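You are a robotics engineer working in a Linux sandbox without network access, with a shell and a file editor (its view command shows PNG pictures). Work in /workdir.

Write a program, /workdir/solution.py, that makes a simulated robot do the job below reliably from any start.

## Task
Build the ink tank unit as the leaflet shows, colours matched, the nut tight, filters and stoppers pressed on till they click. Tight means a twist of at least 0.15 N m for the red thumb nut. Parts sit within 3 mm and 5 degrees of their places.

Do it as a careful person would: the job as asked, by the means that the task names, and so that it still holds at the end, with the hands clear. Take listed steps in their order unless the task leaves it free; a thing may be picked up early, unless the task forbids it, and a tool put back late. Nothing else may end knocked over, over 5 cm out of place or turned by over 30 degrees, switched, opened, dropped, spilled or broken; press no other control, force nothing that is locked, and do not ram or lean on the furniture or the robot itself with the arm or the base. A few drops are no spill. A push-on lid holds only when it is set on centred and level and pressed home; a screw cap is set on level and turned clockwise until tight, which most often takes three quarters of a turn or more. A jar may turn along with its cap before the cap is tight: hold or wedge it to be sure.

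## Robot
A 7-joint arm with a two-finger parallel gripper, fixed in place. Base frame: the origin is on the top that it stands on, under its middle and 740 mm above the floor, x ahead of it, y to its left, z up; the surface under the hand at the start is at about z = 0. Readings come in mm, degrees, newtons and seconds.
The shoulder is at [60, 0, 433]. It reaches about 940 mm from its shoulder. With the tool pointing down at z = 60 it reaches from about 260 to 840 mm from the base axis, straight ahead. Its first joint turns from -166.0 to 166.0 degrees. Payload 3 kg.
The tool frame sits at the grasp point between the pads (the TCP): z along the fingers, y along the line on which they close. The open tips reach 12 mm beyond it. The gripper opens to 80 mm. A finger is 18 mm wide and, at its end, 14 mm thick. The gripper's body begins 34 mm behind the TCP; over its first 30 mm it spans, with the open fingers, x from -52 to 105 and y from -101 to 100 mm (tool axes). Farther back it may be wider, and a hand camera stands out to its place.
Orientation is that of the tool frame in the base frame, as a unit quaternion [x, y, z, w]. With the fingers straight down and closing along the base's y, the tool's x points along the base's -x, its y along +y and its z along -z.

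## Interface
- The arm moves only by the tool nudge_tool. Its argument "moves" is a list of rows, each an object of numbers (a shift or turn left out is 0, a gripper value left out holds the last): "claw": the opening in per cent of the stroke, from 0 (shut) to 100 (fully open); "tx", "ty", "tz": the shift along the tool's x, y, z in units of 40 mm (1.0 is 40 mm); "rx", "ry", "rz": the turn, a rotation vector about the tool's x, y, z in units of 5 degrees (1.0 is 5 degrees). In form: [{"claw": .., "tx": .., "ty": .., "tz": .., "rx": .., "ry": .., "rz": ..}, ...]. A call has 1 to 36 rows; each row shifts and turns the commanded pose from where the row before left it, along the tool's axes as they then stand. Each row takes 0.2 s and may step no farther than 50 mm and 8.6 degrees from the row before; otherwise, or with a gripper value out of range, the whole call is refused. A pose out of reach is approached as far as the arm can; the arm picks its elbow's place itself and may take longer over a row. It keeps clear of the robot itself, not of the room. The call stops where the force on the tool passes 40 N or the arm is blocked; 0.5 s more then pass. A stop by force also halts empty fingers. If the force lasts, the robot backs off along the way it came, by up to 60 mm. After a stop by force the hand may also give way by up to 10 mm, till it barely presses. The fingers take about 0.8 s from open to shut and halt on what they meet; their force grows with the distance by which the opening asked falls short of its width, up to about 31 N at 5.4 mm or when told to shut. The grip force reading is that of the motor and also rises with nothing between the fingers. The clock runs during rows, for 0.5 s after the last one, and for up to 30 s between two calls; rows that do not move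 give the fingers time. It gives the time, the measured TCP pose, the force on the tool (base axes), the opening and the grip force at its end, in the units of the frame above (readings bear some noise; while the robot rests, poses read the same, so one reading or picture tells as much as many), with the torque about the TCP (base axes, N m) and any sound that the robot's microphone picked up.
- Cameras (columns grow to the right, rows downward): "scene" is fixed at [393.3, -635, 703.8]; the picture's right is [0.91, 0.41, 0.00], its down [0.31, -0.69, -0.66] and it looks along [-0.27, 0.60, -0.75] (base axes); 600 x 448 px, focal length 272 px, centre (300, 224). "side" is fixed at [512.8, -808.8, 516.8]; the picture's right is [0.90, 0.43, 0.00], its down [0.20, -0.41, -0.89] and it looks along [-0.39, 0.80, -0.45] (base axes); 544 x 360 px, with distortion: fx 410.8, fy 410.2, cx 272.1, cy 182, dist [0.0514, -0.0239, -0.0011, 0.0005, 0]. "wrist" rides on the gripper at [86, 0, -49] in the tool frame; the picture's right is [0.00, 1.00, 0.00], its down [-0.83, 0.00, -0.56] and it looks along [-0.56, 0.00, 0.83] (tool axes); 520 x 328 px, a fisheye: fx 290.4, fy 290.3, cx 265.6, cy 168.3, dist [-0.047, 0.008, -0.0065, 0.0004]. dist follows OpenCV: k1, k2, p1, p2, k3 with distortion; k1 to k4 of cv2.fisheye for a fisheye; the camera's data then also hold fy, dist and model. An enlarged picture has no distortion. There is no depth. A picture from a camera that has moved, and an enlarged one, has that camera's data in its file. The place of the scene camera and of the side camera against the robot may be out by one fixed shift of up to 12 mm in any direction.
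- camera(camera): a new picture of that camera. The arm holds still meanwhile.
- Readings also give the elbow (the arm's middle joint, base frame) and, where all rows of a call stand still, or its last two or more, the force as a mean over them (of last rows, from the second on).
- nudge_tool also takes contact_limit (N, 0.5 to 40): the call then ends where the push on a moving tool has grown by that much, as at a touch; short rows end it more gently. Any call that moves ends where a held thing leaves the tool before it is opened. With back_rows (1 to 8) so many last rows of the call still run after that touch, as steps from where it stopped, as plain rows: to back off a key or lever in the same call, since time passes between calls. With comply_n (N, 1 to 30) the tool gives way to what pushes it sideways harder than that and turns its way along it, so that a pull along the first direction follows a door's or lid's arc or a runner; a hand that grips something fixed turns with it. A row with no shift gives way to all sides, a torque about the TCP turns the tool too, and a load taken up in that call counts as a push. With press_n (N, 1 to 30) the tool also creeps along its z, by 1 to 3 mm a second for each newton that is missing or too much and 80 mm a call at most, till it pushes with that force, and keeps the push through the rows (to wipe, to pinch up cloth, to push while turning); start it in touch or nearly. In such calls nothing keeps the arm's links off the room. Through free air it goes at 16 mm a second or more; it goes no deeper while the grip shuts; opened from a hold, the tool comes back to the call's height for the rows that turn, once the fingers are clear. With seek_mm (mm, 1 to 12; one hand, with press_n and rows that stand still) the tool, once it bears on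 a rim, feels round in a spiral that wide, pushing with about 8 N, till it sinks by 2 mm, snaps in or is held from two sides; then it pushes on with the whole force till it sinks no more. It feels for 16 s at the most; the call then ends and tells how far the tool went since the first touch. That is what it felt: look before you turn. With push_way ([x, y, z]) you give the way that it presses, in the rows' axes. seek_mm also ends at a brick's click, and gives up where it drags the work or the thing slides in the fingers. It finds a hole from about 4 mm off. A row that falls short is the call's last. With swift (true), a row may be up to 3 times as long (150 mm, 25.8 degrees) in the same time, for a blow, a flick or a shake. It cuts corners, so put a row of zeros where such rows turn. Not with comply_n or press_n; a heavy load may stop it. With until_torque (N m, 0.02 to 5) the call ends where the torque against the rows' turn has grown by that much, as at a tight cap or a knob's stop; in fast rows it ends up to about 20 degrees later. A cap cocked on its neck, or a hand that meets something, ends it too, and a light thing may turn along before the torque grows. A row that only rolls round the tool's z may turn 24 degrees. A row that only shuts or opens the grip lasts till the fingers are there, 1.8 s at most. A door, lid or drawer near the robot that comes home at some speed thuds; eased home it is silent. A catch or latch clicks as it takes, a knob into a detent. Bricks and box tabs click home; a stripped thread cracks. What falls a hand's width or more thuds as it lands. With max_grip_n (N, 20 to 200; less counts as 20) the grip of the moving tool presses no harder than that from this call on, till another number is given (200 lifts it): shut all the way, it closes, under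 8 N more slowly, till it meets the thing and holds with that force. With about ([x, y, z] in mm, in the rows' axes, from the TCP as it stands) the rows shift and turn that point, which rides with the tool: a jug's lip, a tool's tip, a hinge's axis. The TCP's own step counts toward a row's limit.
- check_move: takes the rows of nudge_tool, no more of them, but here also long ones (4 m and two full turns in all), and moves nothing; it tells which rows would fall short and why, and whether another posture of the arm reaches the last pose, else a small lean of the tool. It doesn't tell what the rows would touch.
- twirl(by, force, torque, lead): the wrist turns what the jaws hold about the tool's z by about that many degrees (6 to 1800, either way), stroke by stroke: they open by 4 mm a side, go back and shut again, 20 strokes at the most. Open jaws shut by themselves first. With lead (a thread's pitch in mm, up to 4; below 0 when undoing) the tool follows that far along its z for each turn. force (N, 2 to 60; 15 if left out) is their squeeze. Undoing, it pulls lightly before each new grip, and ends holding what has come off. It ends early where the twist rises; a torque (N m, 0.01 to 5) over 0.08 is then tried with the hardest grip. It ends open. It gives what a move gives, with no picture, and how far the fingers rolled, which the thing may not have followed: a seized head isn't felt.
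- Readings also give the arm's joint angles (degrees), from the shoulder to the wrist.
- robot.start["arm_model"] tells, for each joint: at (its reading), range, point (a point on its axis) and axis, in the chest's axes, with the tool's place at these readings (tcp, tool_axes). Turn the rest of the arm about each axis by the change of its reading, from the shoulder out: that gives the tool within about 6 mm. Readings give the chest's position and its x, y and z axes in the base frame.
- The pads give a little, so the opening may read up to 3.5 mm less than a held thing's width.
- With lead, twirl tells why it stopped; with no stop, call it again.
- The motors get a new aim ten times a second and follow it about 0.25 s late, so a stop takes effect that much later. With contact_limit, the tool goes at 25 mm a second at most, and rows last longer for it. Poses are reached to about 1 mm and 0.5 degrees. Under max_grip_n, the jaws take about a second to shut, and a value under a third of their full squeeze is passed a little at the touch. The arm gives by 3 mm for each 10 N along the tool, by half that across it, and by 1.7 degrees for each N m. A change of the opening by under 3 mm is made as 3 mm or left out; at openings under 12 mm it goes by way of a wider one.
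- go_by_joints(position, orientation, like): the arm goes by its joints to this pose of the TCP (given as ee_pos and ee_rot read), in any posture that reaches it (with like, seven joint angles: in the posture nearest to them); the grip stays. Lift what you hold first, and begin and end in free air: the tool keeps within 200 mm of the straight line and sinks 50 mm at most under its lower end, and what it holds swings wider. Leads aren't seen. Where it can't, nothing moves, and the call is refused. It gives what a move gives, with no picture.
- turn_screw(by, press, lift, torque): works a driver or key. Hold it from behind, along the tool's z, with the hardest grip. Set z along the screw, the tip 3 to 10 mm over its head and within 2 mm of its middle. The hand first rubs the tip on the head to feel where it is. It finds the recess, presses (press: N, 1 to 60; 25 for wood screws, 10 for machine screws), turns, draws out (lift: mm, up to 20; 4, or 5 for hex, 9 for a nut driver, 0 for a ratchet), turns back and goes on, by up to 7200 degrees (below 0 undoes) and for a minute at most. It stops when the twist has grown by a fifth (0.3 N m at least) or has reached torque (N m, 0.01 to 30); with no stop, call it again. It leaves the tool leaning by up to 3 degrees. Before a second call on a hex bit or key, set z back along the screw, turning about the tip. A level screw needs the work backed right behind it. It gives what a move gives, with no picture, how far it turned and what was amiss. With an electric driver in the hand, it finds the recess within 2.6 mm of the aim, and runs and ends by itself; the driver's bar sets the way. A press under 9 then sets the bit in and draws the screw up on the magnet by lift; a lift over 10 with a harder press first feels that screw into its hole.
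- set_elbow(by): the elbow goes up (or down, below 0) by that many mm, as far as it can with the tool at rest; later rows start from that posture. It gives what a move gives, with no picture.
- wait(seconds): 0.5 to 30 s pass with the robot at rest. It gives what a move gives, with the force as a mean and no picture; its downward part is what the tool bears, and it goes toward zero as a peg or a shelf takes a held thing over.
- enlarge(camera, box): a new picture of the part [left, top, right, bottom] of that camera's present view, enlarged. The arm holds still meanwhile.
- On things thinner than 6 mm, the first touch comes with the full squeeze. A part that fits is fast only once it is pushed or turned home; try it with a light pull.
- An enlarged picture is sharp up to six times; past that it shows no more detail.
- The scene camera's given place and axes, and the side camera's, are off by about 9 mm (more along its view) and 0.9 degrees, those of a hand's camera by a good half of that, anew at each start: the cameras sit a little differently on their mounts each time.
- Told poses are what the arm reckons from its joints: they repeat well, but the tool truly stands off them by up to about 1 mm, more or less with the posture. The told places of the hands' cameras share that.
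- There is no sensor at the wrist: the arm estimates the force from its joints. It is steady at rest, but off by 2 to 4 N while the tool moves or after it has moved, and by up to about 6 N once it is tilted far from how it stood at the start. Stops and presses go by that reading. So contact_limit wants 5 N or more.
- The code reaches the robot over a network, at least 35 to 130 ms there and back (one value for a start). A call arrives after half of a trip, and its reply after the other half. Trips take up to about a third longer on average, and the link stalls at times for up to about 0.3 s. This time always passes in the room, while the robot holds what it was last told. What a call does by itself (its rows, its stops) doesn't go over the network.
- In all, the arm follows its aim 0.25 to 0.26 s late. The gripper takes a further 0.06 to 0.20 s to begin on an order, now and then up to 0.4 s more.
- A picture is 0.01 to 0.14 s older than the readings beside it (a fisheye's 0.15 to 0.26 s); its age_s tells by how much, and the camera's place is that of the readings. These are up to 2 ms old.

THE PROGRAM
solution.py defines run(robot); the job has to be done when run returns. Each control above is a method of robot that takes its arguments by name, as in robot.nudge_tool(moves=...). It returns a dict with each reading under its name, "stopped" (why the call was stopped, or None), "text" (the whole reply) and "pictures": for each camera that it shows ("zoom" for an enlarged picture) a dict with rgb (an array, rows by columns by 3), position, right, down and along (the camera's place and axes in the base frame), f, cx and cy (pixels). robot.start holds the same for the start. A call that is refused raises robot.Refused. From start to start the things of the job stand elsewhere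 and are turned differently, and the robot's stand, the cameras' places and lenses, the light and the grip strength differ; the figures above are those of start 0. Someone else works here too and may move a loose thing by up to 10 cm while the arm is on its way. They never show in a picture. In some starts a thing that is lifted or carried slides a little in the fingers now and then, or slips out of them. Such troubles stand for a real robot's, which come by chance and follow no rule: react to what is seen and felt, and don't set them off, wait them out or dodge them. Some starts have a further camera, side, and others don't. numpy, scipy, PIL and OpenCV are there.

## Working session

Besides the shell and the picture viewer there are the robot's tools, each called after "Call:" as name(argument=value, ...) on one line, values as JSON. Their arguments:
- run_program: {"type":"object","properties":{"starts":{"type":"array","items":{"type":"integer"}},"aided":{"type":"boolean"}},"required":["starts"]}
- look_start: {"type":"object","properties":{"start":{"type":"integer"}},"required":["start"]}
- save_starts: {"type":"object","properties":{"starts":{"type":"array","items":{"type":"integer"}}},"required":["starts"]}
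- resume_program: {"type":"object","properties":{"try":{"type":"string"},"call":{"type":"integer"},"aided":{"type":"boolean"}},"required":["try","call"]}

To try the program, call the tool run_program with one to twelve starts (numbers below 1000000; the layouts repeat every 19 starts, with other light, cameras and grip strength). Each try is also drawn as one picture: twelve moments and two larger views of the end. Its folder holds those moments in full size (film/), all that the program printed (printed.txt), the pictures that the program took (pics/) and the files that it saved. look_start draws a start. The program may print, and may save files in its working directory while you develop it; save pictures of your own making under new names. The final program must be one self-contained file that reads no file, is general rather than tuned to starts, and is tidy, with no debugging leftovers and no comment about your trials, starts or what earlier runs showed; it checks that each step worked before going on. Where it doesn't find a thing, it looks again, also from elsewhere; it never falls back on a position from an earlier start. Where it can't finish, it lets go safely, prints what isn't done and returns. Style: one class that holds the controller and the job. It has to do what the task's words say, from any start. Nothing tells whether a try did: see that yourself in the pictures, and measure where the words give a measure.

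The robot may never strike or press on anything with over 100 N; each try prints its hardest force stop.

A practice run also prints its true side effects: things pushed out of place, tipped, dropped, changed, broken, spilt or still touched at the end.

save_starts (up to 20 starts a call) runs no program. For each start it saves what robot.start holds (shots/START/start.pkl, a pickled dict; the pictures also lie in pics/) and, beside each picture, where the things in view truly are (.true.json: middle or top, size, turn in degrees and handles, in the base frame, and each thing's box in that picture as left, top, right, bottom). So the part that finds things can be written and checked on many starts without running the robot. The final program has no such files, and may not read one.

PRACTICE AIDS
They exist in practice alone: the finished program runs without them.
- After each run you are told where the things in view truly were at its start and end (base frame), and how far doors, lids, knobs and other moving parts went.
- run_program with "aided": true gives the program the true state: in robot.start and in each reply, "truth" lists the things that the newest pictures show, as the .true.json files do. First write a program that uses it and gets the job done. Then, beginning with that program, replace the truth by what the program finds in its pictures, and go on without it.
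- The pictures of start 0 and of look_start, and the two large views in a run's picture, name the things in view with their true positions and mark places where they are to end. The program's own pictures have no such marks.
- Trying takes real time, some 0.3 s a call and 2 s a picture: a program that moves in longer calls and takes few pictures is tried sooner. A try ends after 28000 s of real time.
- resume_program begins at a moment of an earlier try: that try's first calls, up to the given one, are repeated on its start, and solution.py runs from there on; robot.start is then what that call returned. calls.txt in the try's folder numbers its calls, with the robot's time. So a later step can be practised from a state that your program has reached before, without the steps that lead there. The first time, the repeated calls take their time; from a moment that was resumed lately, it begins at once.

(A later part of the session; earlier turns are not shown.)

```bash
cd /workdir && cat src/e_sight.py src/f_find.py
```

```text
    # ------------------------------------------------------------------ sight

    def settle_eye(self, view):
        """Places a view's camera by what is known of its mount."""
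        origin = view.tool @ pose(self.camera[:3, 3])
        view.eye = origin @ pose(self.mount[:3], self.mount[3:]) @ np.linalg.inv(origin) @ view.told
        return view

    @staticmethod
    def middle(thing, frame=None):
        return carry(thing.pose if frame is None else frame, (0, 0, MIDDLE[thing.kind]))

    def riders(self, thing):
        """The parts that move with a thing: for the holder, all that sit in the unit."""
        return [part for part in self.things.values() if thing is self.holder and part.begun and part is not self.held]

    def place(self, thing, frame, doubt=None):
        """Notes where a thing is, and how far out that may be."""
        for part in self.riders(thing):
            part.pose = frame @ np.linalg.inv(thing.pose) @ part.pose
        thing.pose, thing.doubt = frame, thing.doubt if doubt is None else doubt

    def members(self, thing, frame, screens):
        """A thing at a pose and the parts that sit fast on it, each with its offset and the boxes that may hide it."""
        group = [(thing, np.eye(4))] + [(part, np.linalg.inv(thing.pose) @ part.pose) for part in self.riders(thing)]
        blocks = {part.name: self.solids(part.kind, frame @ offset, min(part.doubt, 2)) for part, offset in group if len(group) > 1}
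        return [(part, offset, screens + [block for name in blocks if name != part.name for block in blocks[name]])
                for part, offset in group if part is thing or part.seated]

    def contour(self, view, thing, frame, spacing):
        """A thing's whole outline, with that of the parts on it."""
        if self.riders(thing):
            return self.seen_outline(view, self.members(thing, frame, []), frame, spacing)
        return outline(view, thing, frame, spacing)

    @staticmethod
    def seen_outline(view, members, frame, spacing, shift=(0, 0)):
        """The part of some joined things' outline that lies in the picture and behind nothing."""
        found = []
        for thing, offset, screens in members:
            contour = outline(view, thing, frame @ offset, spacing)
            contour.pixels = contour.pixels + shift
            seen = in_picture(view, contour.pixels)
            seen[seen] = ~hidden(view.eye[:3, 3], contour.places[seen], screens + view.hand)
            found.append({key: value[seen] for key, value in vars(contour).items()})
        return SimpleNamespace(**{key: np.concatenate([part[key] for part in found]) for key in found[0]})

    def fit(self, thing, guess, views, search, spread=None, axes=None, slop=0.5, mount=None):
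        """Fits a thing's outline to the edges in the views, starting up to `search` off.

        `spread` tells how far it may shift and turn from the guess along `axes`, and `slop` how far each picture
        may be off. With `mount`, a mean and an information matrix, the camera's mount is fitted as well.
        Gives the pose, the share of the outline that was found, the evidence for it and the new `mount`.
        """
        middle, grain = self.middle(thing, guess), GRAIN[thing.kind]
        members = self.members(thing, guess, self.obstacles(thing, *self.riders(thing)))
        axes = pose(middle) if axes is None else axes
        tilt = 20 if thing.kind in TURNED else 0.1 if thing.kind in ("holder", "leaflet") else 1
        spread = (20, 20, 0.5 if thing is self.holder else 4, tilt, tilt, 20) if spread is None else spread
        shown, scales, shifts = [], [], []
        for view in views:
            scale = view.f / np.linalg.norm(middle - view.eye[:3, 3])
            contour = self.seen_outline(view, members, guess, min(8 / scale, 1.2 * grain))
            if len(contour.tones) >= 12:
                steps = np.arange(-(2 * search // grain), 2 * search // grain + 1) * grain / 2
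                grid = np.array(list(product(steps, steps)))
                agreement = contrasts(view, contour, grid * scale, max(1.2, grain / 2 * scale))
                shown.append(view)
                scales.append(scale)
                shifts.append(grid[np.argmax(agreement - 0.03 * np.linalg.norm(grid, axis=1) / max(search, 1))])
        state = np.concatenate([np.zeros(6), self.mount, np.ravel(shifts)])
        mean, prior = np.zeros(len(state)), np.diag(np.concatenate([spread, np.ones(6), np.full(2 * len(shown), slop)]) ** -2.0)
        mean[6:12], prior[6:12, 6:12] = (self.mount, 1e12 * np.eye(6)) if mount is None else mount
        frame = guess
        for reach in grain * np.array((1.2, 1.0, 0.8, 0.6, 0.45, 0.3, 0.2, 0.2)):
            normal, pull, hits = prior.copy(), prior @ (mean - state), np.zeros(0)
            for index, (view, scale) in enumerate(zip(shown, scales)):
                own = slice(12 + 2 * index, 14 + 2 * index)
                contour = self.seen_outline(view, members, frame, min(6 / scale, 1.2 * grain), state[own] * scale)
                if not len(contour.tones):
                    continue
                misses, strengths = edges(view, contour, max(2.0, reach * scale))
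                rays = contour.places - view.eye[:3, 3]
                depths = (rays @ view.eye[:3, 2])[:, None]
                sideways = contour.normals @ view.eye[:3, :2].T
                slopes = view.f / depths * (sideways - np.sum(sideways * rays, 1, keepdims=True) / depths * view.eye[:3, 2])
                rows = np.zeros((len(rays), len(state)))
                rows[:, 0:3] = slopes @ axes[:3, :3]
                rows[:, 3:6] = np.radians(np.cross(contour.places - carry(axes, state[:3]), slopes) @ axes[:3, :3])
                rows[:, 6:9] = -slopes @ view.tool[:3, :3]
                rows[:, 9:12] = -np.radians(np.cross(rays, slopes) @ view.tool[:3, :3])
                rows[:, own] = contour.normals * scale
                weights = strengths / (1 + (misses / max(0.6, reach * scale / 3)) ** 2) / (1 + (0.3 * scale) ** 2)
                normal += rows.T @ (rows * weights[:, None])
                pull += rows.T @ (misses * weights)
                hits = np.append(hits, strengths * np.exp(-0.5 * (misses / max(0.8, 0.12 * grain * scale)) ** 2))
            state += np.linalg.solve(normal, pull)
            frame = axes @ pose(state[:3], state[3:6]) @ np.linalg.inv(axes) @ guess
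            if mount is not None:
                self.mount = state[6:12].copy()
                shown = [self.settle_eye(view) for view in shown]
        if thing.kind in TURNED:
            frame = pose(self.middle(thing, frame) - middle) @ swung(guess, guess[:3, 2], frame[:3, 2], middle)
        share = hits.sum() / (len(hits) + 4) - 0.02 * np.sum((state[12:] / slop) ** 2) / max(2 * len(shown), 1)
        return SimpleNamespace(pose=frame, share=share, evidence=(share - 0.4) * np.sqrt(len(hits)), views=len(shown),
                               mount=(state[6:12], np.linalg.inv(np.linalg.inv(normal)[6:12, 6:12])))

    @staticmethod
    def attitudes(kind, fallen, floor):
        """The poses in which a thing may rest on a floor, with its middle over the origin."""
        lying, step = (0, 90, 0), YAW_STEP.get(kind, 20)
        if kind == "nut":
            rests = [((0, 0, 0), 7.5, 1)] + [(lying, 12, 180)] * fallen
        elif kind in TURNED:
            rests = [(lying, 8, 360), ((0, 0, 0), MIDDLE[kind], 1), ((0, 180, 0), TURNED[kind][-1][2] - MIDDLE[kind], 1)]
        elif kind == "tank":
            sides = [((0, way, 0), TANK_HALF[0], 360) for way in (90, -90)] + [((way, 0, 0), TANK_HALF[1], 360) for way in (90, -90)]
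            rests = [((0, 0, 0), MIDDLE[kind], 360)] + sides * fallen
        elif kind == "bar":
            rests = [((0, 0, 0), WOOD_TOP - 1, 180)] + [((0, 0, 0), BAR_HALF[2], 180)] * fallen
        else:
            rests = [((0, 0, 0), MIDDLE[kind] - floor, 360)]
        return [pose((0, 0, height + floor), (0, 0, yaw)) @ pose(turn=turn) @ pose((0, 0, -MIDDLE[kind]))
                for turn, height, span in rests for yaw in range(0, span, step)]

    def guesses(self, thing, view, near, radius, fallen):
        """Poses on the floor within a radius of a place at which the thing's outline agrees with the view, each with how well."""
        grain, screens, found = GRAIN[thing.kind], self.obstacles(thing, *self.riders(thing)) + view.hand, []
        eye, size = view.eye[:3, 3], np.array(view.logs.shape[1::-1])
        attitudes = self.attitudes(thing.kind, fallen, max(near[2], TRAY_FLOOR / 2))
        anchor, shifted = np.array((0, 0, MIDDLE[thing.kind])), thing is self.holder and thing.pose is not None
        if shifted:
            attitudes, radius = [turn for turn in attitudes if turn[:3, 0] @ thing.pose[:3, 0] > 0.7], min(radius, 130)
        elif thing.kind in ANCHOR:
            anchor = np.array(ANCHOR[thing.kind])
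        height = carry(attitudes[0], anchor)[2]
        scale = view.f / np.linalg.norm(on_plane(view, view.centre, height) - eye)
        pixels = np.array(list(product(*(np.arange(2, end - 2, max(1.5, grain * scale)) for end in size))))
        logs = view.logs[pixels[:, 1].astype(int), pixels[:, 0].astype(int)]
        likely = toned(logs, thing.colour) > 0.15 if thing.colour in HUES else np.abs(chroma(logs)) < 0.3
        if shifted or thing.kind == "tank" and radius < 50:
            likely[:] = True
        if thing.colour not in HUES and thing.kind != "leaflet" and radius >= 50:
            span, sift, least = {"tank": (50, cv2.MORPH_GRADIENT, 0.3),
                                 "bar": (24, cv2.MORPH_TOPHAT, 0.2)}.get(thing.kind, (30, cv2.MORPH_BLACKHAT, 0.1))
            relief = cv2.morphologyEx(toned(view.logs, "white"), sift, np.ones((int(scale * span) | 1,) * 2, np.uint8))
            likely &= relief[pixels[:, 1].astype(int), pixels[:, 0].astype(int)] > least
        spots = on_plane(view, pixels, height)
        likely &= np.linalg.norm(spots[:, :2] - near[:2], axis=1) < radius
        likely[likely] = ~hidden(eye, spots[likely], screens)
        pixels, spots = pixels[likely], spots[likely]
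        cells = np.round((spots[:, :2] - near[:2]) / (60 * grain ** 0.3)) @ (1, 1000)
        for cell in set(cells):
            some, best = cells == cell, []
            for attitude in attitudes:
                placed = carry(attitude, anchor)
                frame = pose(on_plane(view, pixels[some].mean(axis=0), placed[2]) - placed) @ attitude
                contour = self.contour(view, thing, frame, 2 * grain)
                agreement = contrasts(view, contour, pixels[some] - pixels[some].mean(axis=0), max(1.2, 0.8 * grain * scale))
                top = np.argmax(agreement)
                best.append((agreement[top], pose(on_plane(view, pixels[some][top], placed[2]) - placed) @ attitude))
            found += sorted(best, key=lambda guess: -guess[0])[:12]
        return found

    def polished(self, thing, view, guess):
        """A guess, turned and shifted a little on its floor to where it agrees best with the view."""
        middle, grain = self.middle(thing, guess), GRAIN[thing.kind]
        pixel, depth = project(view, middle)
        step = grain / 2 * view.f / depth
        shifts = step * np.array(list(product(range(-6, 7), repeat=2)))
        frames = [pose(middle, (0, 0, yaw)) @ pose(-middle) @ guess for yaw in np.linspace(-1, 1, 5) * YAW_STEP.get(thing.kind, 20)]
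        agreement = np.array([contrasts(view, self.contour(view, thing, frame, grain), shifts, max(1.2, step)) for frame in frames])
        turn, shift = np.unravel_index(agreement.argmax(), agreement.shape)
        return pose(on_plane(view, pixel + shifts[shift], middle[2]) - middle) @ frames[turn]

    def possible(self, thing, frames):
        """Which poses of a thing keep out of the stand and of the things whose places are sure."""
        if thing.kind in ("holder", "leaflet"):
            return np.ones(len(frames), bool)
        unsure = [other for other in self.things.values() if other.doubt > (1 if other.colour == "black" else 4)]
        middle, half = self.solids(thing.kind, np.eye(4))[-1 if thing.kind == "stopper" else 0]
        return box_gaps(np.reshape(frames, (-1, 1, 4, 4)) @ middle, half[None], self.obstacles(thing, *unsure), 1.0) > -8

    def sightings(self, thing, views, near, radius, fallen=False, tries=9, slop=1.0):
        """Fits of a thing that is sought in the views within a radius of a place on a floor, the best first."""
        guesses = [(*guess, view) for view in views for guess in self.guesses(thing, view, near, radius, fallen)]
        guesses.sort(key=lambda guess: -guess[0])
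        tried, fits, size = [], [], 8 * GRAIN[thing.kind]
        for _, guess, view in compress(guesses, self.possible(thing, [guess[1] for guess in guesses])):
            beside = [other for other in tried if np.linalg.norm(self.middle(thing, guess) - self.middle(thing, other)) < size]
            alike = [np.linalg.norm(turn_of(np.linalg.inv(guess) @ other)) < 35 for other in beside]
            if len(tried) < tries and not any(alike) and (len(beside) < 3 or radius < 50):
                tried.append(guess)
                fits.append(self.fit(thing, self.polished(thing, view, guess), views, 5 + 2 * slop, slop=slop))
        if self.riders(thing):
            fits.append(self.fit(thing, thing.pose, views, 8, slop=slop))
        if fits and thing.kind == "tank":
            for step in (90, 180):
                best = best_of(fits).pose
                fits += [self.fit(thing, frame, views, 5, slop=slop) for frame in spun(best, step)]
        fits = compress(fits, self.possible(thing, [fit.pose for fit in fits]))
        return sorted((fit for fit in fits if fit.views), key=lambda fit: -fit.evidence)

    def find_trays(self, views):
        """Finds the trays by laying the plan of their rim over a chart of all thin wooden things in the views."""
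        corner, chart, plans = self.holder.pose[:2, 3] - 720, np.zeros((480, 480), np.float32), []
        spots = np.dstack([*np.meshgrid(*(corner[:, None] + 3 * np.arange(480))), np.full(chart.shape, WOOD_TOP)])
        for view in views:
            wood = cv2.morphologyEx(toned(view.logs, "wood"), cv2.MORPH_TOPHAT, np.ones((15, 15), np.uint8))
            wood = cv2.dilate(wood.clip(max=0.06), np.ones((3, 3), np.uint8))
            chart = np.maximum(chart, cv2.remap(wood, project(view, spots)[0].astype(np.float32), None, cv2.INTER_LINEAR))
        rim = (np.array(TRAY_HALF) - TRAY_RIM / 2) * ((1, 1), (1, -1), (-1, -1), (-1, 1))
        for yaw in range(180):
            loop = (rim @ pose(turn=(0, 0, yaw))[:2, :2].T / 3 + 72).round().astype(np.int32)
            plans.append(cv2.matchTemplate(chart, cv2.polylines(np.zeros((145, 145), np.float32), [loop], True, 1), cv2.TM_CCORR))
        scores, places = np.array(plans), []
        for tray in self.trays:
            yaw, row, column = np.unravel_index(scores.argmax(), scores.shape)
            places.append(spun(pose((*spots[row + 72, column + 72, :2], 0), (0, 0, yaw)), 180))
            scores[:, max(row - 70, 0):row + 70, max(column - 70, 0):column + 70] = 0
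            tray.pose = None
        pairs = [[best_of(self.fit(tray, frame, views, 3, (5, 5, 0.1, 0.02, 0.02, 2), slop=1.0) for frame in frames)
                  for tray, frames in zip(self.trays, order)] for order in (places, places[::-1])]
        for tray, fit in zip(self.trays, max(pairs, key=lambda pair: pair[0].evidence + pair[1].evidence)):
            if fit.share < SEEN - 0.1:
                raise RuntimeError(f"I don't find the {tray.name}")
            self.place(tray, raised(fit.pose, -fit.pose[2, 3]), 1.0)

    # ------------------------------------------------------------------ finding things

    def go_high(self, azimuth):
        """Takes the hand high over the table, close to the robot. Tells whether it got there."""
        joints, costs = self.postures((pose(turn=(0, 0, azimuth)) @ hand_pose((380, 0, 390), 0, 14))[None], self.obstacles())
        return costs[0] < np.inf and self.travel(joints[0])

    def mount_by_fingers(self):
        """What a picture of the fingers tells of the camera's mount."""
        self.set_opening(SIGHT_GAP)
        view = self.look(carry(self.tool, (0, 0, PAD_Z)), 100)
        self.set_opening(80)
        view.hand, fits = [], []
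        unknown = np.zeros(6), np.diag(np.repeat((6, 0.6), 3) ** -2.0)
        for depth in range(-16, 17, 4):
            self.mount = np.append(depth * unit(self.camera[:3, 3]), np.zeros(3))
            fits.append(self.fit(SimpleNamespace(kind="fingers", colour=None), view.tool, [self.settle_eye(view)], 14,
                                 spread=(0.2, 0.1, 0.3, 0.1, 0.1, 0.1), axes=view.tool, slop=0.1, mount=unknown))
        best = max(fits, key=lambda fit: fit.share)
        mount = best.mount if best.share > SEEN else unknown
        self.mount = mount[0]
        return mount

    def get_bearings(self):
        """Finds the holder and the leaflet, and learns from close looks at the holder how the camera is mounted."""
        holder, first, views, mount = self.holder, heading(self.tool[:3, 3]), [], None
        for azimuth in [first] + sorted(range(-140, 141, 35), key=lambda angle: abs(angle) + 0.5 * abs(angle - first)):
            if not self.go_high(azimuth):
                continue
            mount = mount or self.mount_by_fingers()
            views.append(self.look(carry(self.tool @ self.camera, (0, 0, 500)), 2000))
            if holder.pose is None:
                self.take_best(holder, self.sightings(holder, views[-1:], np.zeros(3), 1000, tries=3))
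            if holder.pose is not None and len(views) > 2:
                self.take_best(self.leaflet, self.sightings(self.leaflet, views, holder.pose[:3, 3], 350, tries=4))
            if self.leaflet.pose is not None:
                break
        else:
            raise RuntimeError("I don't find the holder and the leaflet")
        views = []
        for distance, slant in ((330, 20), (300, 34), (300, 34), (260, 44), (240, 24)):
            if self.face(self.middle(holder), distance, [(slant, 0)], views, [holder], holder.pose[:3, 1]):
                views.append(self.look(self.middle(holder), 270))
                level = raised(holder.pose, TABLE - holder.pose[2, 3])
                fit = self.fit(holder, level, views, 8, slop=0.5, mount=mount)
                if fit.share > SEEN:
                    self.place(holder, fit.pose, 0.5)
                else:
                    self.mount = mount[0]
                    views = [self.settle_eye(view) for view in views[:-1]]

    def take_best(self, thing, fits):
        """Notes the best of the fits as the thing's rough place, if it is good enough."""
        if fits and fits[0].share > SEEN:
            self.place(thing, fits[0].pose, 4.0)

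    def sweep(self, spots, towards=None):
        """Pictures from above of wide patches of the table."""
        return [self.look(spot, 430) for spot in spots if self.face(spot, 430, [(20, 0), (5, 0)], towards=towards)]

    def sweep_table(self, towards=None):
        patches = ((-400, -170), (-400, 90), (-130, 130), (-130, -170), (130, -170), (130, 130), (400, 90), (400, -170))
        return self.sweep(carry(self.holder.pose, [(x, y, 10) for x, y in patches]), towards)

    def survey(self):
        """Finds roughly where all the parts lie, and what ground they lie on."""
        views, doubtful = self.sweep_table(), []
        self.find_trays(views)
        for thing in self.things.values():
            if thing.pose is None:
                fits = self.sightings(thing, views, self.holder.pose[:3, 3], 750, tries=15 if thing.colour == "black" else 9)
                self.take_best(thing, fits)
                if not fits or fits[0].share < SEEN + 0.12:
                    doubtful.append((thing, fits))
        for thing, fits in doubtful:
            if not self.follow_up(thing, fits, []):
                self.search(thing, self.holder.pose[:3, 3])
        places = [self.middle(thing) for thing in self.things.values()]
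        places += list(corners(self.floors()[1:]))
        places += list(carry(self.leaflet.pose, [(side * LEAFLET_WIDTH / 2, 0, 0) for side in (-1, 1)]))
        self.known_ground, self.home = cv2.convexHull(np.array(places, np.float32)[:, :2].copy()), self.holder.pose

    def rested(self, thing, frame):
        """A fitted pose, set down on the floor that it nearly touches; a turned part's y axis is made level."""
        middle, least = self.middle(thing, frame), {"bar": 0.025, "tank": 0.05}.get(thing.kind, 0.1)
        if thing.kind in TURNED and abs(frame[2, 2]) < 0.98:
            slope = np.degrees(np.arccos(np.clip(frame[2, 2], -1, 1)))
            frame = pose(middle, (0, 0, heading(frame[:3, 2]))) @ pose(turn=(0, slope, 0)) @ pose((0, 0, -MIDDLE[thing.kind]))
        frame = swung(frame, frame[:3, :3] @ np.where(np.abs(frame[2, :3]) > least, frame[2, :3], 0), (0, 0, 1), middle)
        lowest = corners(self.solids(thing.kind, frame))[:, 2].min()
        return raised(frame, self.floor_at(middle) - lowest) if lowest < self.floor_at(middle) + 3 else frame

    def settled(self, thing, frame, views, search=3):
        """Fits a thing anew as it rests, free only to shift and turn on the floor."""
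        return self.fit(thing, self.rested(thing, frame), views, search, spread=(5, 5, 0.02, 0.02, 0.02, 10))

    def examine(self, thing):
        """Looks closely, from two sides, for a thing where it is thought to be. Tells whether it is there."""
        (distance, span), near, views = CLOSE_UP[thing.kind], self.middle(thing), []
        lowest = corners(self.solids(thing.kind, thing.pose))[:, 2].min()
        ground = np.append(near[:2], lowest if lowest > WOOD_TOP + 5 else 0)
        for _ in range(3):
            if not self.face(near, distance, [(34, 0), (14, 20), (20, 0)], views, [thing, *self.riders(thing)]):
                break
            views.append(self.look(near, span))
            if len(views) > 1:
                fits = self.sightings(thing, views, ground, 60 if thing is self.holder else 25, fallen=True, slop=0.6)
                if fits and fits[0].share > SEEN and fits[0].views > 1:
                    self.place(thing, self.settled(thing, fits[0].pose, views).pose, 0.5)
                    self.watch_trays(views)
                    return True
                if not fits or fits[0].share < SEEN - 0.15:
                    break
        thing.doubt = 5.0
        return False

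    def follow_up(self, thing, fits, empty):
        """Examines the best of the fits, but for the places that proved empty. Tells whether it found the thing."""
        count, before = len(empty), thing.pose
        for fit in fits:
            spot = self.middle(thing, fit.pose)
            if fit.share > SEEN - 0.12 and len(empty) < count + 3 and all(np.linalg.norm(spot - other) > 20 for other in empty):
                self.place(thing, fit.pose, 5.0)
                if self.examine(thing):
                    return True
                empty.append(spot)
        self.place(thing, before)
        return False

    def search(self, thing, near):
        """Finds a thing round about a place, else anywhere on the table or on the unit."""
        ground = np.append(near[:2], 0)
        tops = [np.append(self.holder.pose[:2, 3], top) for top in (BAY_RIM, BAY_FLOOR + TANK_HEIGHT + 3) if thing is not self.holder]
        for rounds in (((False, 0), (False, 120), (True, 240)), ((True, 0), (True, 120))):
            empty = []
            for wide, towards in rounds:
                towards = pose(turn=(0, 0, towards))[:3, 0]
                views = self.sweep_table(towards) if wide else self.sweep([ground], towards)
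                fits = self.sightings(thing, views, ground, 1000, fallen=True, tries=15)
                fits += [fit for top in tops for fit in self.sightings(thing, views, top, 120, fallen=True, tries=4)]
                if self.follow_up(thing, sorted(fits, key=lambda fit: -fit.evidence), empty):
                    return
        raise RuntimeError(f"I don't find the {thing.name}")

    def locate(self, thing):
        """Finds a thing exactly: where it was last seen, or else wherever it has got to."""
        if not self.examine(thing):
            self.search(thing, self.middle(thing))

    def watch_trays(self, views):
        """Renews where the trays stand from close views, and finds them anew if one has gone from its place."""
        for tray in self.trays:
            fit = self.fit(tray, tray.pose, views, 3, (2, 2, 0.1, 0.02, 0.02, 0.4))
            if fit.evidence > 0.5:
                self.place(tray, raised(fit.pose, -fit.pose[2, 3]))
            elif fit.evidence < -2.5:
                self.find_trays(self.sweep_table())
                return

    def watch_tanks(self, near):
        """Follows up any loose tank near a place that no longer stands where it stood."""
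        loose = [thing for thing in self.things.values() if thing.kind == "tank" and not thing.seated
                 and thing.pose is not None and 1 < np.linalg.norm(self.middle(thing) - near) < 280]
        view = self.look(near, 2000) if loose else None
        for thing in loose:
            fit = self.fit(thing, thing.pose, [view], 5, slop=1.0)
            if fit.views and fit.evidence < -0.5:
                self.locate(thing)
```

```bash
cd /workdir && cat src/g_plan.py
```

```text
    # ------------------------------------------------------------------ planning

    def ways_down(self, tools, boxes, opening, rise, closed=None, load=(), spare=0.0, back=raised):
        """For tool poses that are come at from `rise` back, as a rule above: the joints there, and a cost (inf: barred)."""
        joints, costs = np.zeros((len(tools), 7)), np.full(len(tools), np.inf)
        gaps = np.where(self.clearance(tools, self.floors(), opening, closed, most=1.0) > 0, 8.0, 0.0)
        for lift in [height for height in (0, 4, 10, 20, 40, 70) if height < rise] + [rise]:
            free = gaps > 0
            gaps[free] = np.minimum(gaps[free], self.clearance(
                back(tools[free], lift), boxes, opening, None if lift else closed, load, most=8.0) - spare)
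        free = np.flatnonzero(gaps > 0)
        if len(free):
            joints[free], costs[free] = self.postures(tools[free], boxes, back(tools[free], rise))
            costs[free] += 6 / (gaps[free] + 1)
        return joints, costs

    def holds(self, kind, frame):
        """How the pads may close on a thing.

        Each hold has the direction, the thing's width that way, good places for the pads' middle,
        points of which they must cover one, and a cost.
        """
        if kind == "holder":
            width, heights = NUT_HANDLE if self.things["thumb nut"].begun else STUD_HANDLE
            walls = [(side * x, y, BAY_RIM + 1.5) for x in WALL_X for y in (6, 13) for side in (1, -1)]
            return [(frame[:3, 0], 3.5, walls, np.subtract(walls, (0, 0, 3)), 0)] + [
                (turn[:3, 1], width, on_axis(heights), on_axis((97, 103)), 4) for turn in spun(frame, 15)[:12]]
        along = on_axis(GRIP_AT[kind])
        if kind == "tank":
            core = list(product((-12, 0, 12), (-17, -8, 0, 8, 17), range(11, 72, 5)))
            return [(frame[:3, axis], 2 * TANK_HALF[axis], along, core, 0) for axis in (1, 0)]
        if kind == "bar":
            return [(frame[:3, axis], 2 * BAR_HALF[axis], along, list(product((-9, 0, 9), (-2, 2), (-2, 2))), 0) for axis in (1, 2)]
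        (radius, foot, top, _, _), length = max(TURNED[kind]), TURNED[kind][-1][2]
        widest, ends = on_axis(np.linspace(foot + 1.5, top - 1.5, 6)), ring(min(TURNED[kind])[0] - 1.2, length / 2)
        if abs(frame[2, 2]) > 0.8:
            return [(turn[:3, 1], 2 * radius, along, widest, 0) for turn in spun(frame, 15)[:12]]
        return [(frame[:3, 1], 2 * radius, along, widest, 0),
                (frame[:3, 2], length, [(0, y, length / 2) for y in (0, -4, 4)], ends, 3)]

    def grasps(self, kind, frame, awkward=0):
        """Ways to take a part at a pose: the tool's pose, the part's pose in the shut hand, widths and a cost.

        The pads may meet it askew or rolled and square it up as they shut. Awkward grasps go farther in that,
        more awkward ones take it with the pads' edges, and the most awkward ones brush it aside on their way down.
        """
        floor, rolls = self.floor_at(frame[:3, 3]), (0, -10, 10, -20, 20)
        lying = bool(kind in TURNED and abs(frame[2, 2]) <= 0.8)
        if awkward:
            skews = list(product(range(-44, 45, 11) if lying else (0, -10, 10), rolls))
        else:
            skews = [(0, roll) for roll in rolls[:5 if kind == "bar" else 3 if lying else 1]] + [(-18, 0), (18, 0)] * lying
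        found = []
        for normal, width, places, spots, penalty in self.holds(kind, frame):
            if abs(normal[2]) > 0.4:
                continue
            places, least = [(place, 0) for place in carry(frame, places)], max(width - 4, 0.8)
            if awkward > 1 and lying and not penalty:
                spots, least = on_axis(np.arange(2.5, TURNED[kind][-1][2] - 1.5)), 3.0
            if awkward > 1:
                start, step = (carry(frame, (0, 0, 45)), 10) if kind == "tank" else (places[0][0], 4)
                places = [(start + step * (way * unit(np.cross(normal, (0, 0, 1))) + (0, 0, up)), aside)
                          for aside in ((0,) if awkward == 2 else (-4, 4))
                          for way in (0, -1, 1, -2, 2, -3, 3) for up in range(3 + (kind == "tank"))]
            for side, pitch, (skew, roll) in product((90, -90), PITCHES, skews):
                hand = hand_pose((0, 0, 0), heading(normal) + side + skew, pitch, roll)
                opening = width + SLACK + 0.2 * (abs(skew) + abs(roll) * (kind not in TURNED))
                lowest = carry(hand, corners(self.hand_boxes(opening)[-6:]))[:, 2].min()
                square = swung(np.eye(4), normal, hand[:3, 1] * np.sign(hand[:3, 1] @ normal), (0, 0, 0))
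                for rank, (place, aside) in enumerate(places):
                    tool = hand.copy()
                    tool[:3, 3], square[:3, 3] = place - PAD_Z * hand[:3, 2], place - square[:3, :3] @ place
                    rise = max(0.0, floor + 1.0 - lowest - tool[2, 3])
                    tool[2, 3] += rise
                    grip = np.linalg.solve(tool, square @ frame)
                    tool[:2, 3] += aside * hand[:2, 1]
                    if kind in ("nut", "bar") and grip[2, 2] > 0:
                        grip = grip @ pose((0, 0, 2 * MIDDLE[kind]), (180, 0, 0))
                    bite = np.min(PAD_HALF - np.abs(carry(grip, spots) - (0, 0, PAD_Z))[:, ::2], axis=1).max()
                    if bite > 1.5:
                        cost = penalty + rank / len(places) + abs(pitch) / 25 + abs(skew) / 5 + abs(roll) / 3 + rise / 8 + 20 / bite ** 2
                        found.append(SimpleNamespace(tool=tool, grip=grip, width=width, opening=opening, brush=abs(aside), cost=cost,
                                                     gaps=(least, width + 1.5 + abs(skew) * (kind == "tank") / 3)))
        return found

    def takes(self, thing, grasps):
        """Those of the grasps that the arm can make, cheapest first, and only one of those that hold the part alike."""
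        boxes, own = self.obstacles(thing), self.solids(thing.kind, thing.pose)
        if thing is self.holder:
            del own[1]  # the bays, which the fingers may enter
        for opening, width in {(grasp.opening, grasp.width) for grasp in grasps}:
            alike = [grasp for grasp in grasps if (grasp.opening, grasp.width) == (opening, width)]
            tools = np.array([grasp.tool for grasp in alike])
            joints, costs = self.ways_down(tools, boxes, opening, APPROACH, closed=width)
            barred = costs == np.inf
            joints[barred], costs[barred] = self.ways_down(tools[barred], boxes, opening, APPROACH, closed=width, back=backed)
            costs[self.clearance(tools, own, opening, most=2.0) < 0.8 - alike[0].brush] = np.inf
            for grasp, above, cost, slanting in zip(alike, joints, costs, barred):
                repeats = sum(np.abs(grasp.tool[:3, :3] - tool[:3, :3]).max() < 0.2 for tool in thing.failed)
                grasp.joints, grasp.cost = above, grasp.cost + cost + 5 * repeats + 3 * slanting
                grasp.start = (backed if slanting else raised)(grasp.tool, APPROACH) if cost < np.inf else None
        found = {}
        for grasp in sorted((grasp for grasp in grasps if grasp.cost < np.inf), key=lambda grasp: grasp.cost):
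            key = grasp.grip[:3, 2 * (thing.kind in TURNED):] * (20, 20, 20, 1)[2 * (thing.kind in TURNED):]
            found.setdefault(tuple(np.round(key).astype(int).ravel()), grasp)
        return list(found.values())

    def seat(self, thing):
        """The pose that a part has in the finished unit."""
        top = BAY_FLOOR + TANK_HEIGHT
        if thing.kind in PORT_Y:
            sunk = TANK_HEIGHT + PORT_HEIGHT - ENTRY[thing.kind]
            return self.things[f"{thing.colour} tank"].pose @ pose((0, PORT_Y[thing.kind], sunk))
        return self.holder.pose @ pose({"tank": (BAY_X.get(thing.colour, 0), 0, BAY_FLOOR),
                                        "bar": (0, 0, top + BAR_HALF[2]),
                                        "nut": (0, 0, top + 2 * BAR_HALF[2])}[thing.kind])

    @staticmethod
    def fit_grip(kind, grip):
        """Whether a part that lies so in the hand can be set into the unit."""
        if kind in ("tank", "bar"):
            return abs(grip[1, 1]) > 0.99 and lean_of(grip) < (47 if kind == "tank" else 25)
        return abs(grip[1, 2]) < 0.1 and lean_of(grip) < (3 if kind == "nut" else 55)

    def twirl_costs(self, joints):
        """Costs of postures for turning the nut, which rolls the fifth and the last joint forward."""
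        return np.abs(joints[:, 6] - self.limits[6].mean() + 70) / 20 + np.maximum(joints[:, 4] - 60, 0) / 5

    def setting(self, thing, grip, width, spare=0.4):
        """The cheapest way to set a part, held so, into the unit: its turn on its seat, the joints above and a cost."""
        spins = spun(np.eye(4), {"tank": 360, "bar": 180, "nut": 20}.get(thing.kind, 10))
        joints, costs = self.ways_down(self.seat(thing) @ spins @ np.linalg.inv(grip), self.obstacles(thing),
                                       width + RELEASE, HOVER[thing.kind], closed=width - 2, spare=spare)
        if thing.kind == "nut":
            costs += self.twirl_costs(joints)
        return SimpleNamespace(spin=spins[costs.argmin()], joints=joints[costs.argmin()], cost=costs.min())

    def direct_take(self, thing):
        """The best grasp with which the part can go straight into the unit, or None."""
        best, least, floor = None, np.inf, np.inf
        grasps = [grasp for grasp in self.grasps(thing.kind, thing.pose) if self.fit_grip(thing.kind, grasp.grip)]
        for take in self.takes(thing, grasps)[:40]:
            if take.cost + min(floor, 8) - 2 < least:
                cost = self.setting(thing, take.grip, take.width).cost
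                floor = min(floor, cost)
                if take.cost + cost < least:
                    best, least = take, take.cost + cost
        return best

    def free_spots(self, thing):
        """Clear places on the table or in a tray, between the things that were found there."""
        radius = {"bar": 105, "tank": 42}.get(thing.kind, 32)
        spots = np.array([spot for spot in carry(self.holder.pose, list(product(range(-520, 521, 40), range(-280, 281, 40), [0])))
                          if cv2.pointPolygonTest(self.known_ground, (spot[0], spot[1]), True) > 25])
        frames = np.array([[pose(spot + (0, 0, 61))] for spot in spots])
        boxes = self.obstacles(thing) + self.solids("holder", self.home)
        gaps = box_gaps(frames, np.array([(radius, radius, 60.0)]), boxes, most=50.0)
        chosen = []
        for index in np.argsort(np.linalg.norm(spots - self.middle(thing), axis=1) / 20 - gaps):
            if gaps[index] > -70 * (thing.kind == "bar") and all(np.linalg.norm(spots[index] - spot) > 70 for spot in chosen):
                chosen.append(spots[index])
        if not chosen:
            raise RuntimeError(f"I find no clear place for the {thing.name}")
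        return chosen[:12]

    def resting_poses(self, thing):
        """Sets of poses on clear places for a part, the best set first: upright, lying if it rolls, and as it lay.

        Each pose has a cost, which is low where the part can be taken so as to set it in, or else to stand it up.
        """
        spots, boxes, up = self.free_spots(thing), self.obstacles(thing), np.abs(thing.pose[2, :3]).argmax()
        flat = swung(thing.pose, thing.pose[:3, up] * thing.pose[2, up], (0, 0, 1), (0, 0, 0))
        for attitude in [np.eye(4)] + [pose(turn=(0, 90, 0))] * (thing.kind in TURNED) + [flat]:
            frame = pose(-self.middle(thing, attitude)) @ attitude
            frame = raised(frame, -corners(self.solids(thing.kind, frame))[:, 2].min())
            goals = np.array([turn @ frame for spot in spots for turn in spun(pose((*spot[:2], self.floor_at(spot))), 20)])
            costs = np.full(len(goals), 30.0)
            grasps = sorted((grasp for grasp in self.grasps(thing.kind, goals[0]) if lean_of(grasp.grip) < 55),
                            key=lambda grasp: (not self.fit_grip(thing.kind, grasp.grip), grasp.cost))
            fit = (grasp for grasp in grasps[:20] if self.setting(thing, grasp.grip, grasp.width).cost < np.inf)
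            if grasps:
                grasp = next(fit, grasps[0])
                tools = goals @ np.linalg.inv(goals[0]) @ grasp.tool
                costs = np.minimum(costs, self.ways_down(tools, boxes, grasp.opening, APPROACH)[1])
            yield goals, costs + np.linalg.norm(goals[:, :2, 3] - self.middle(thing)[:2], axis=1) / 150

    def laying(self, thing, grip, width, goals, costs):
        """The cheapest way to put a part, held so, down at one of the goals: the tool's pose, the joints above, a cost.

        Where the hand needs the room, the part is let go a little tilted, or just off the floor if it is to lie.
        """
        if thing.kind in TURNED:
            grip = grip @ pose(turn=(0, 0, heading(grip[2])))
        load, boxes, lying = self.solids(thing.kind, grip, 3.0), self.obstacles(thing), bool(abs(goals[0][2, 2]) < 0.9)
        fingers = [(frame, half + 0.5) for frame, half in self.hand_boxes(width + SLACK)[-6:]]
        outermost = corners(self.solids(thing.kind, grip) + fingers * lying).T
        floors = goals[:, 2, 3] + (goals[:, 2, :3] @ corners(self.solids(thing.kind, np.eye(4))).T).min(axis=1)
        tilts = (6, 9, 12, 15) + (22, 30) * lying
        for limit, tilt in product((25, np.inf), [0] + [way * tilt for tilt in tilts for way in (1, -1)]):
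            tools = goals @ np.linalg.inv(grip) @ pose(turn=(0, tilt, 0))
            tools[:, 2, 3] = floors - (tools[:, 2, :3] @ outermost).min(axis=1)
            some = np.flatnonzero((tools[:, 2, 2] < -0.55) & (costs < limit))
            joints, extra = self.ways_down(tools[some], boxes, width + SLACK, APPROACH, load=load)
            extra += costs[some] + abs(tilt) / 2
            if extra.min(initial=np.inf) < np.inf:
                return SimpleNamespace(tool=tools[some[extra.argmin()]], joints=joints[extra.argmin()], cost=extra.min())
        return None

    def roundabout_take(self, thing):
        """A grasp with which the part can be put down again so that it is better to take."""
        for awkward in range(4):
            takes = {}
            for take in self.takes(thing, self.grasps(thing.kind, thing.pose, awkward)):
                takes.setdefault(tuple(np.round(20 * take.grip[:3, 2]).astype(int)), take)
            for goals, costs in self.resting_poses(thing) if takes else []:
                best, least = None, np.inf
                for take in takes.values():
                    laying = take.cost + 6 < least and self.laying(thing, take.grip, take.width, goals, costs)
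                    if laying and take.cost + laying.cost < least:
                        best, least = take, take.cost + laying.cost
                if best:
                    return best
        raise RuntimeError(f"I find no way to take the {thing.name}")

    def way_up(self):
        """Shifts that take the held part up from where it lay, round anything that overhangs it."""
        boxes, load, plans = self.obstacles(), self.load(), []
        least = min(self.clearance(self.tool, boxes, self.gap, load=load)[0] - 0.5, 2.0)
        for lift, far, angle in [(16, 0, 0)] + list(product((16, 2), (15, 25, 50, 75, 110), range(0, 360, 30))):
            aside = pose(turn=(0, 0, angle))[:3, 0] * far + (0, 0, 16)
            shifts = np.vstack([np.linspace((0, 0, lift), aside, 8), np.linspace(aside, aside + (0, 0, 110), 12)])
            tools = np.array([pose(shift) for shift in shifts]) @ self.tool
            gap = self.clearance(tools, boxes, self.gap, load=load).min()
            if all(gap > plan[0] for plan in plans) and self.follow(tools[[7, 10]], self.joints)[1].all():
                plans.append((gap, [(0, 0, lift), aside] * (far > 0) + [aside + (0, 0, APPROACH - 16)]))
                if gap > least:
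                    break
        return plans[-1][1] if plans else [(0, 0, 16)]
```

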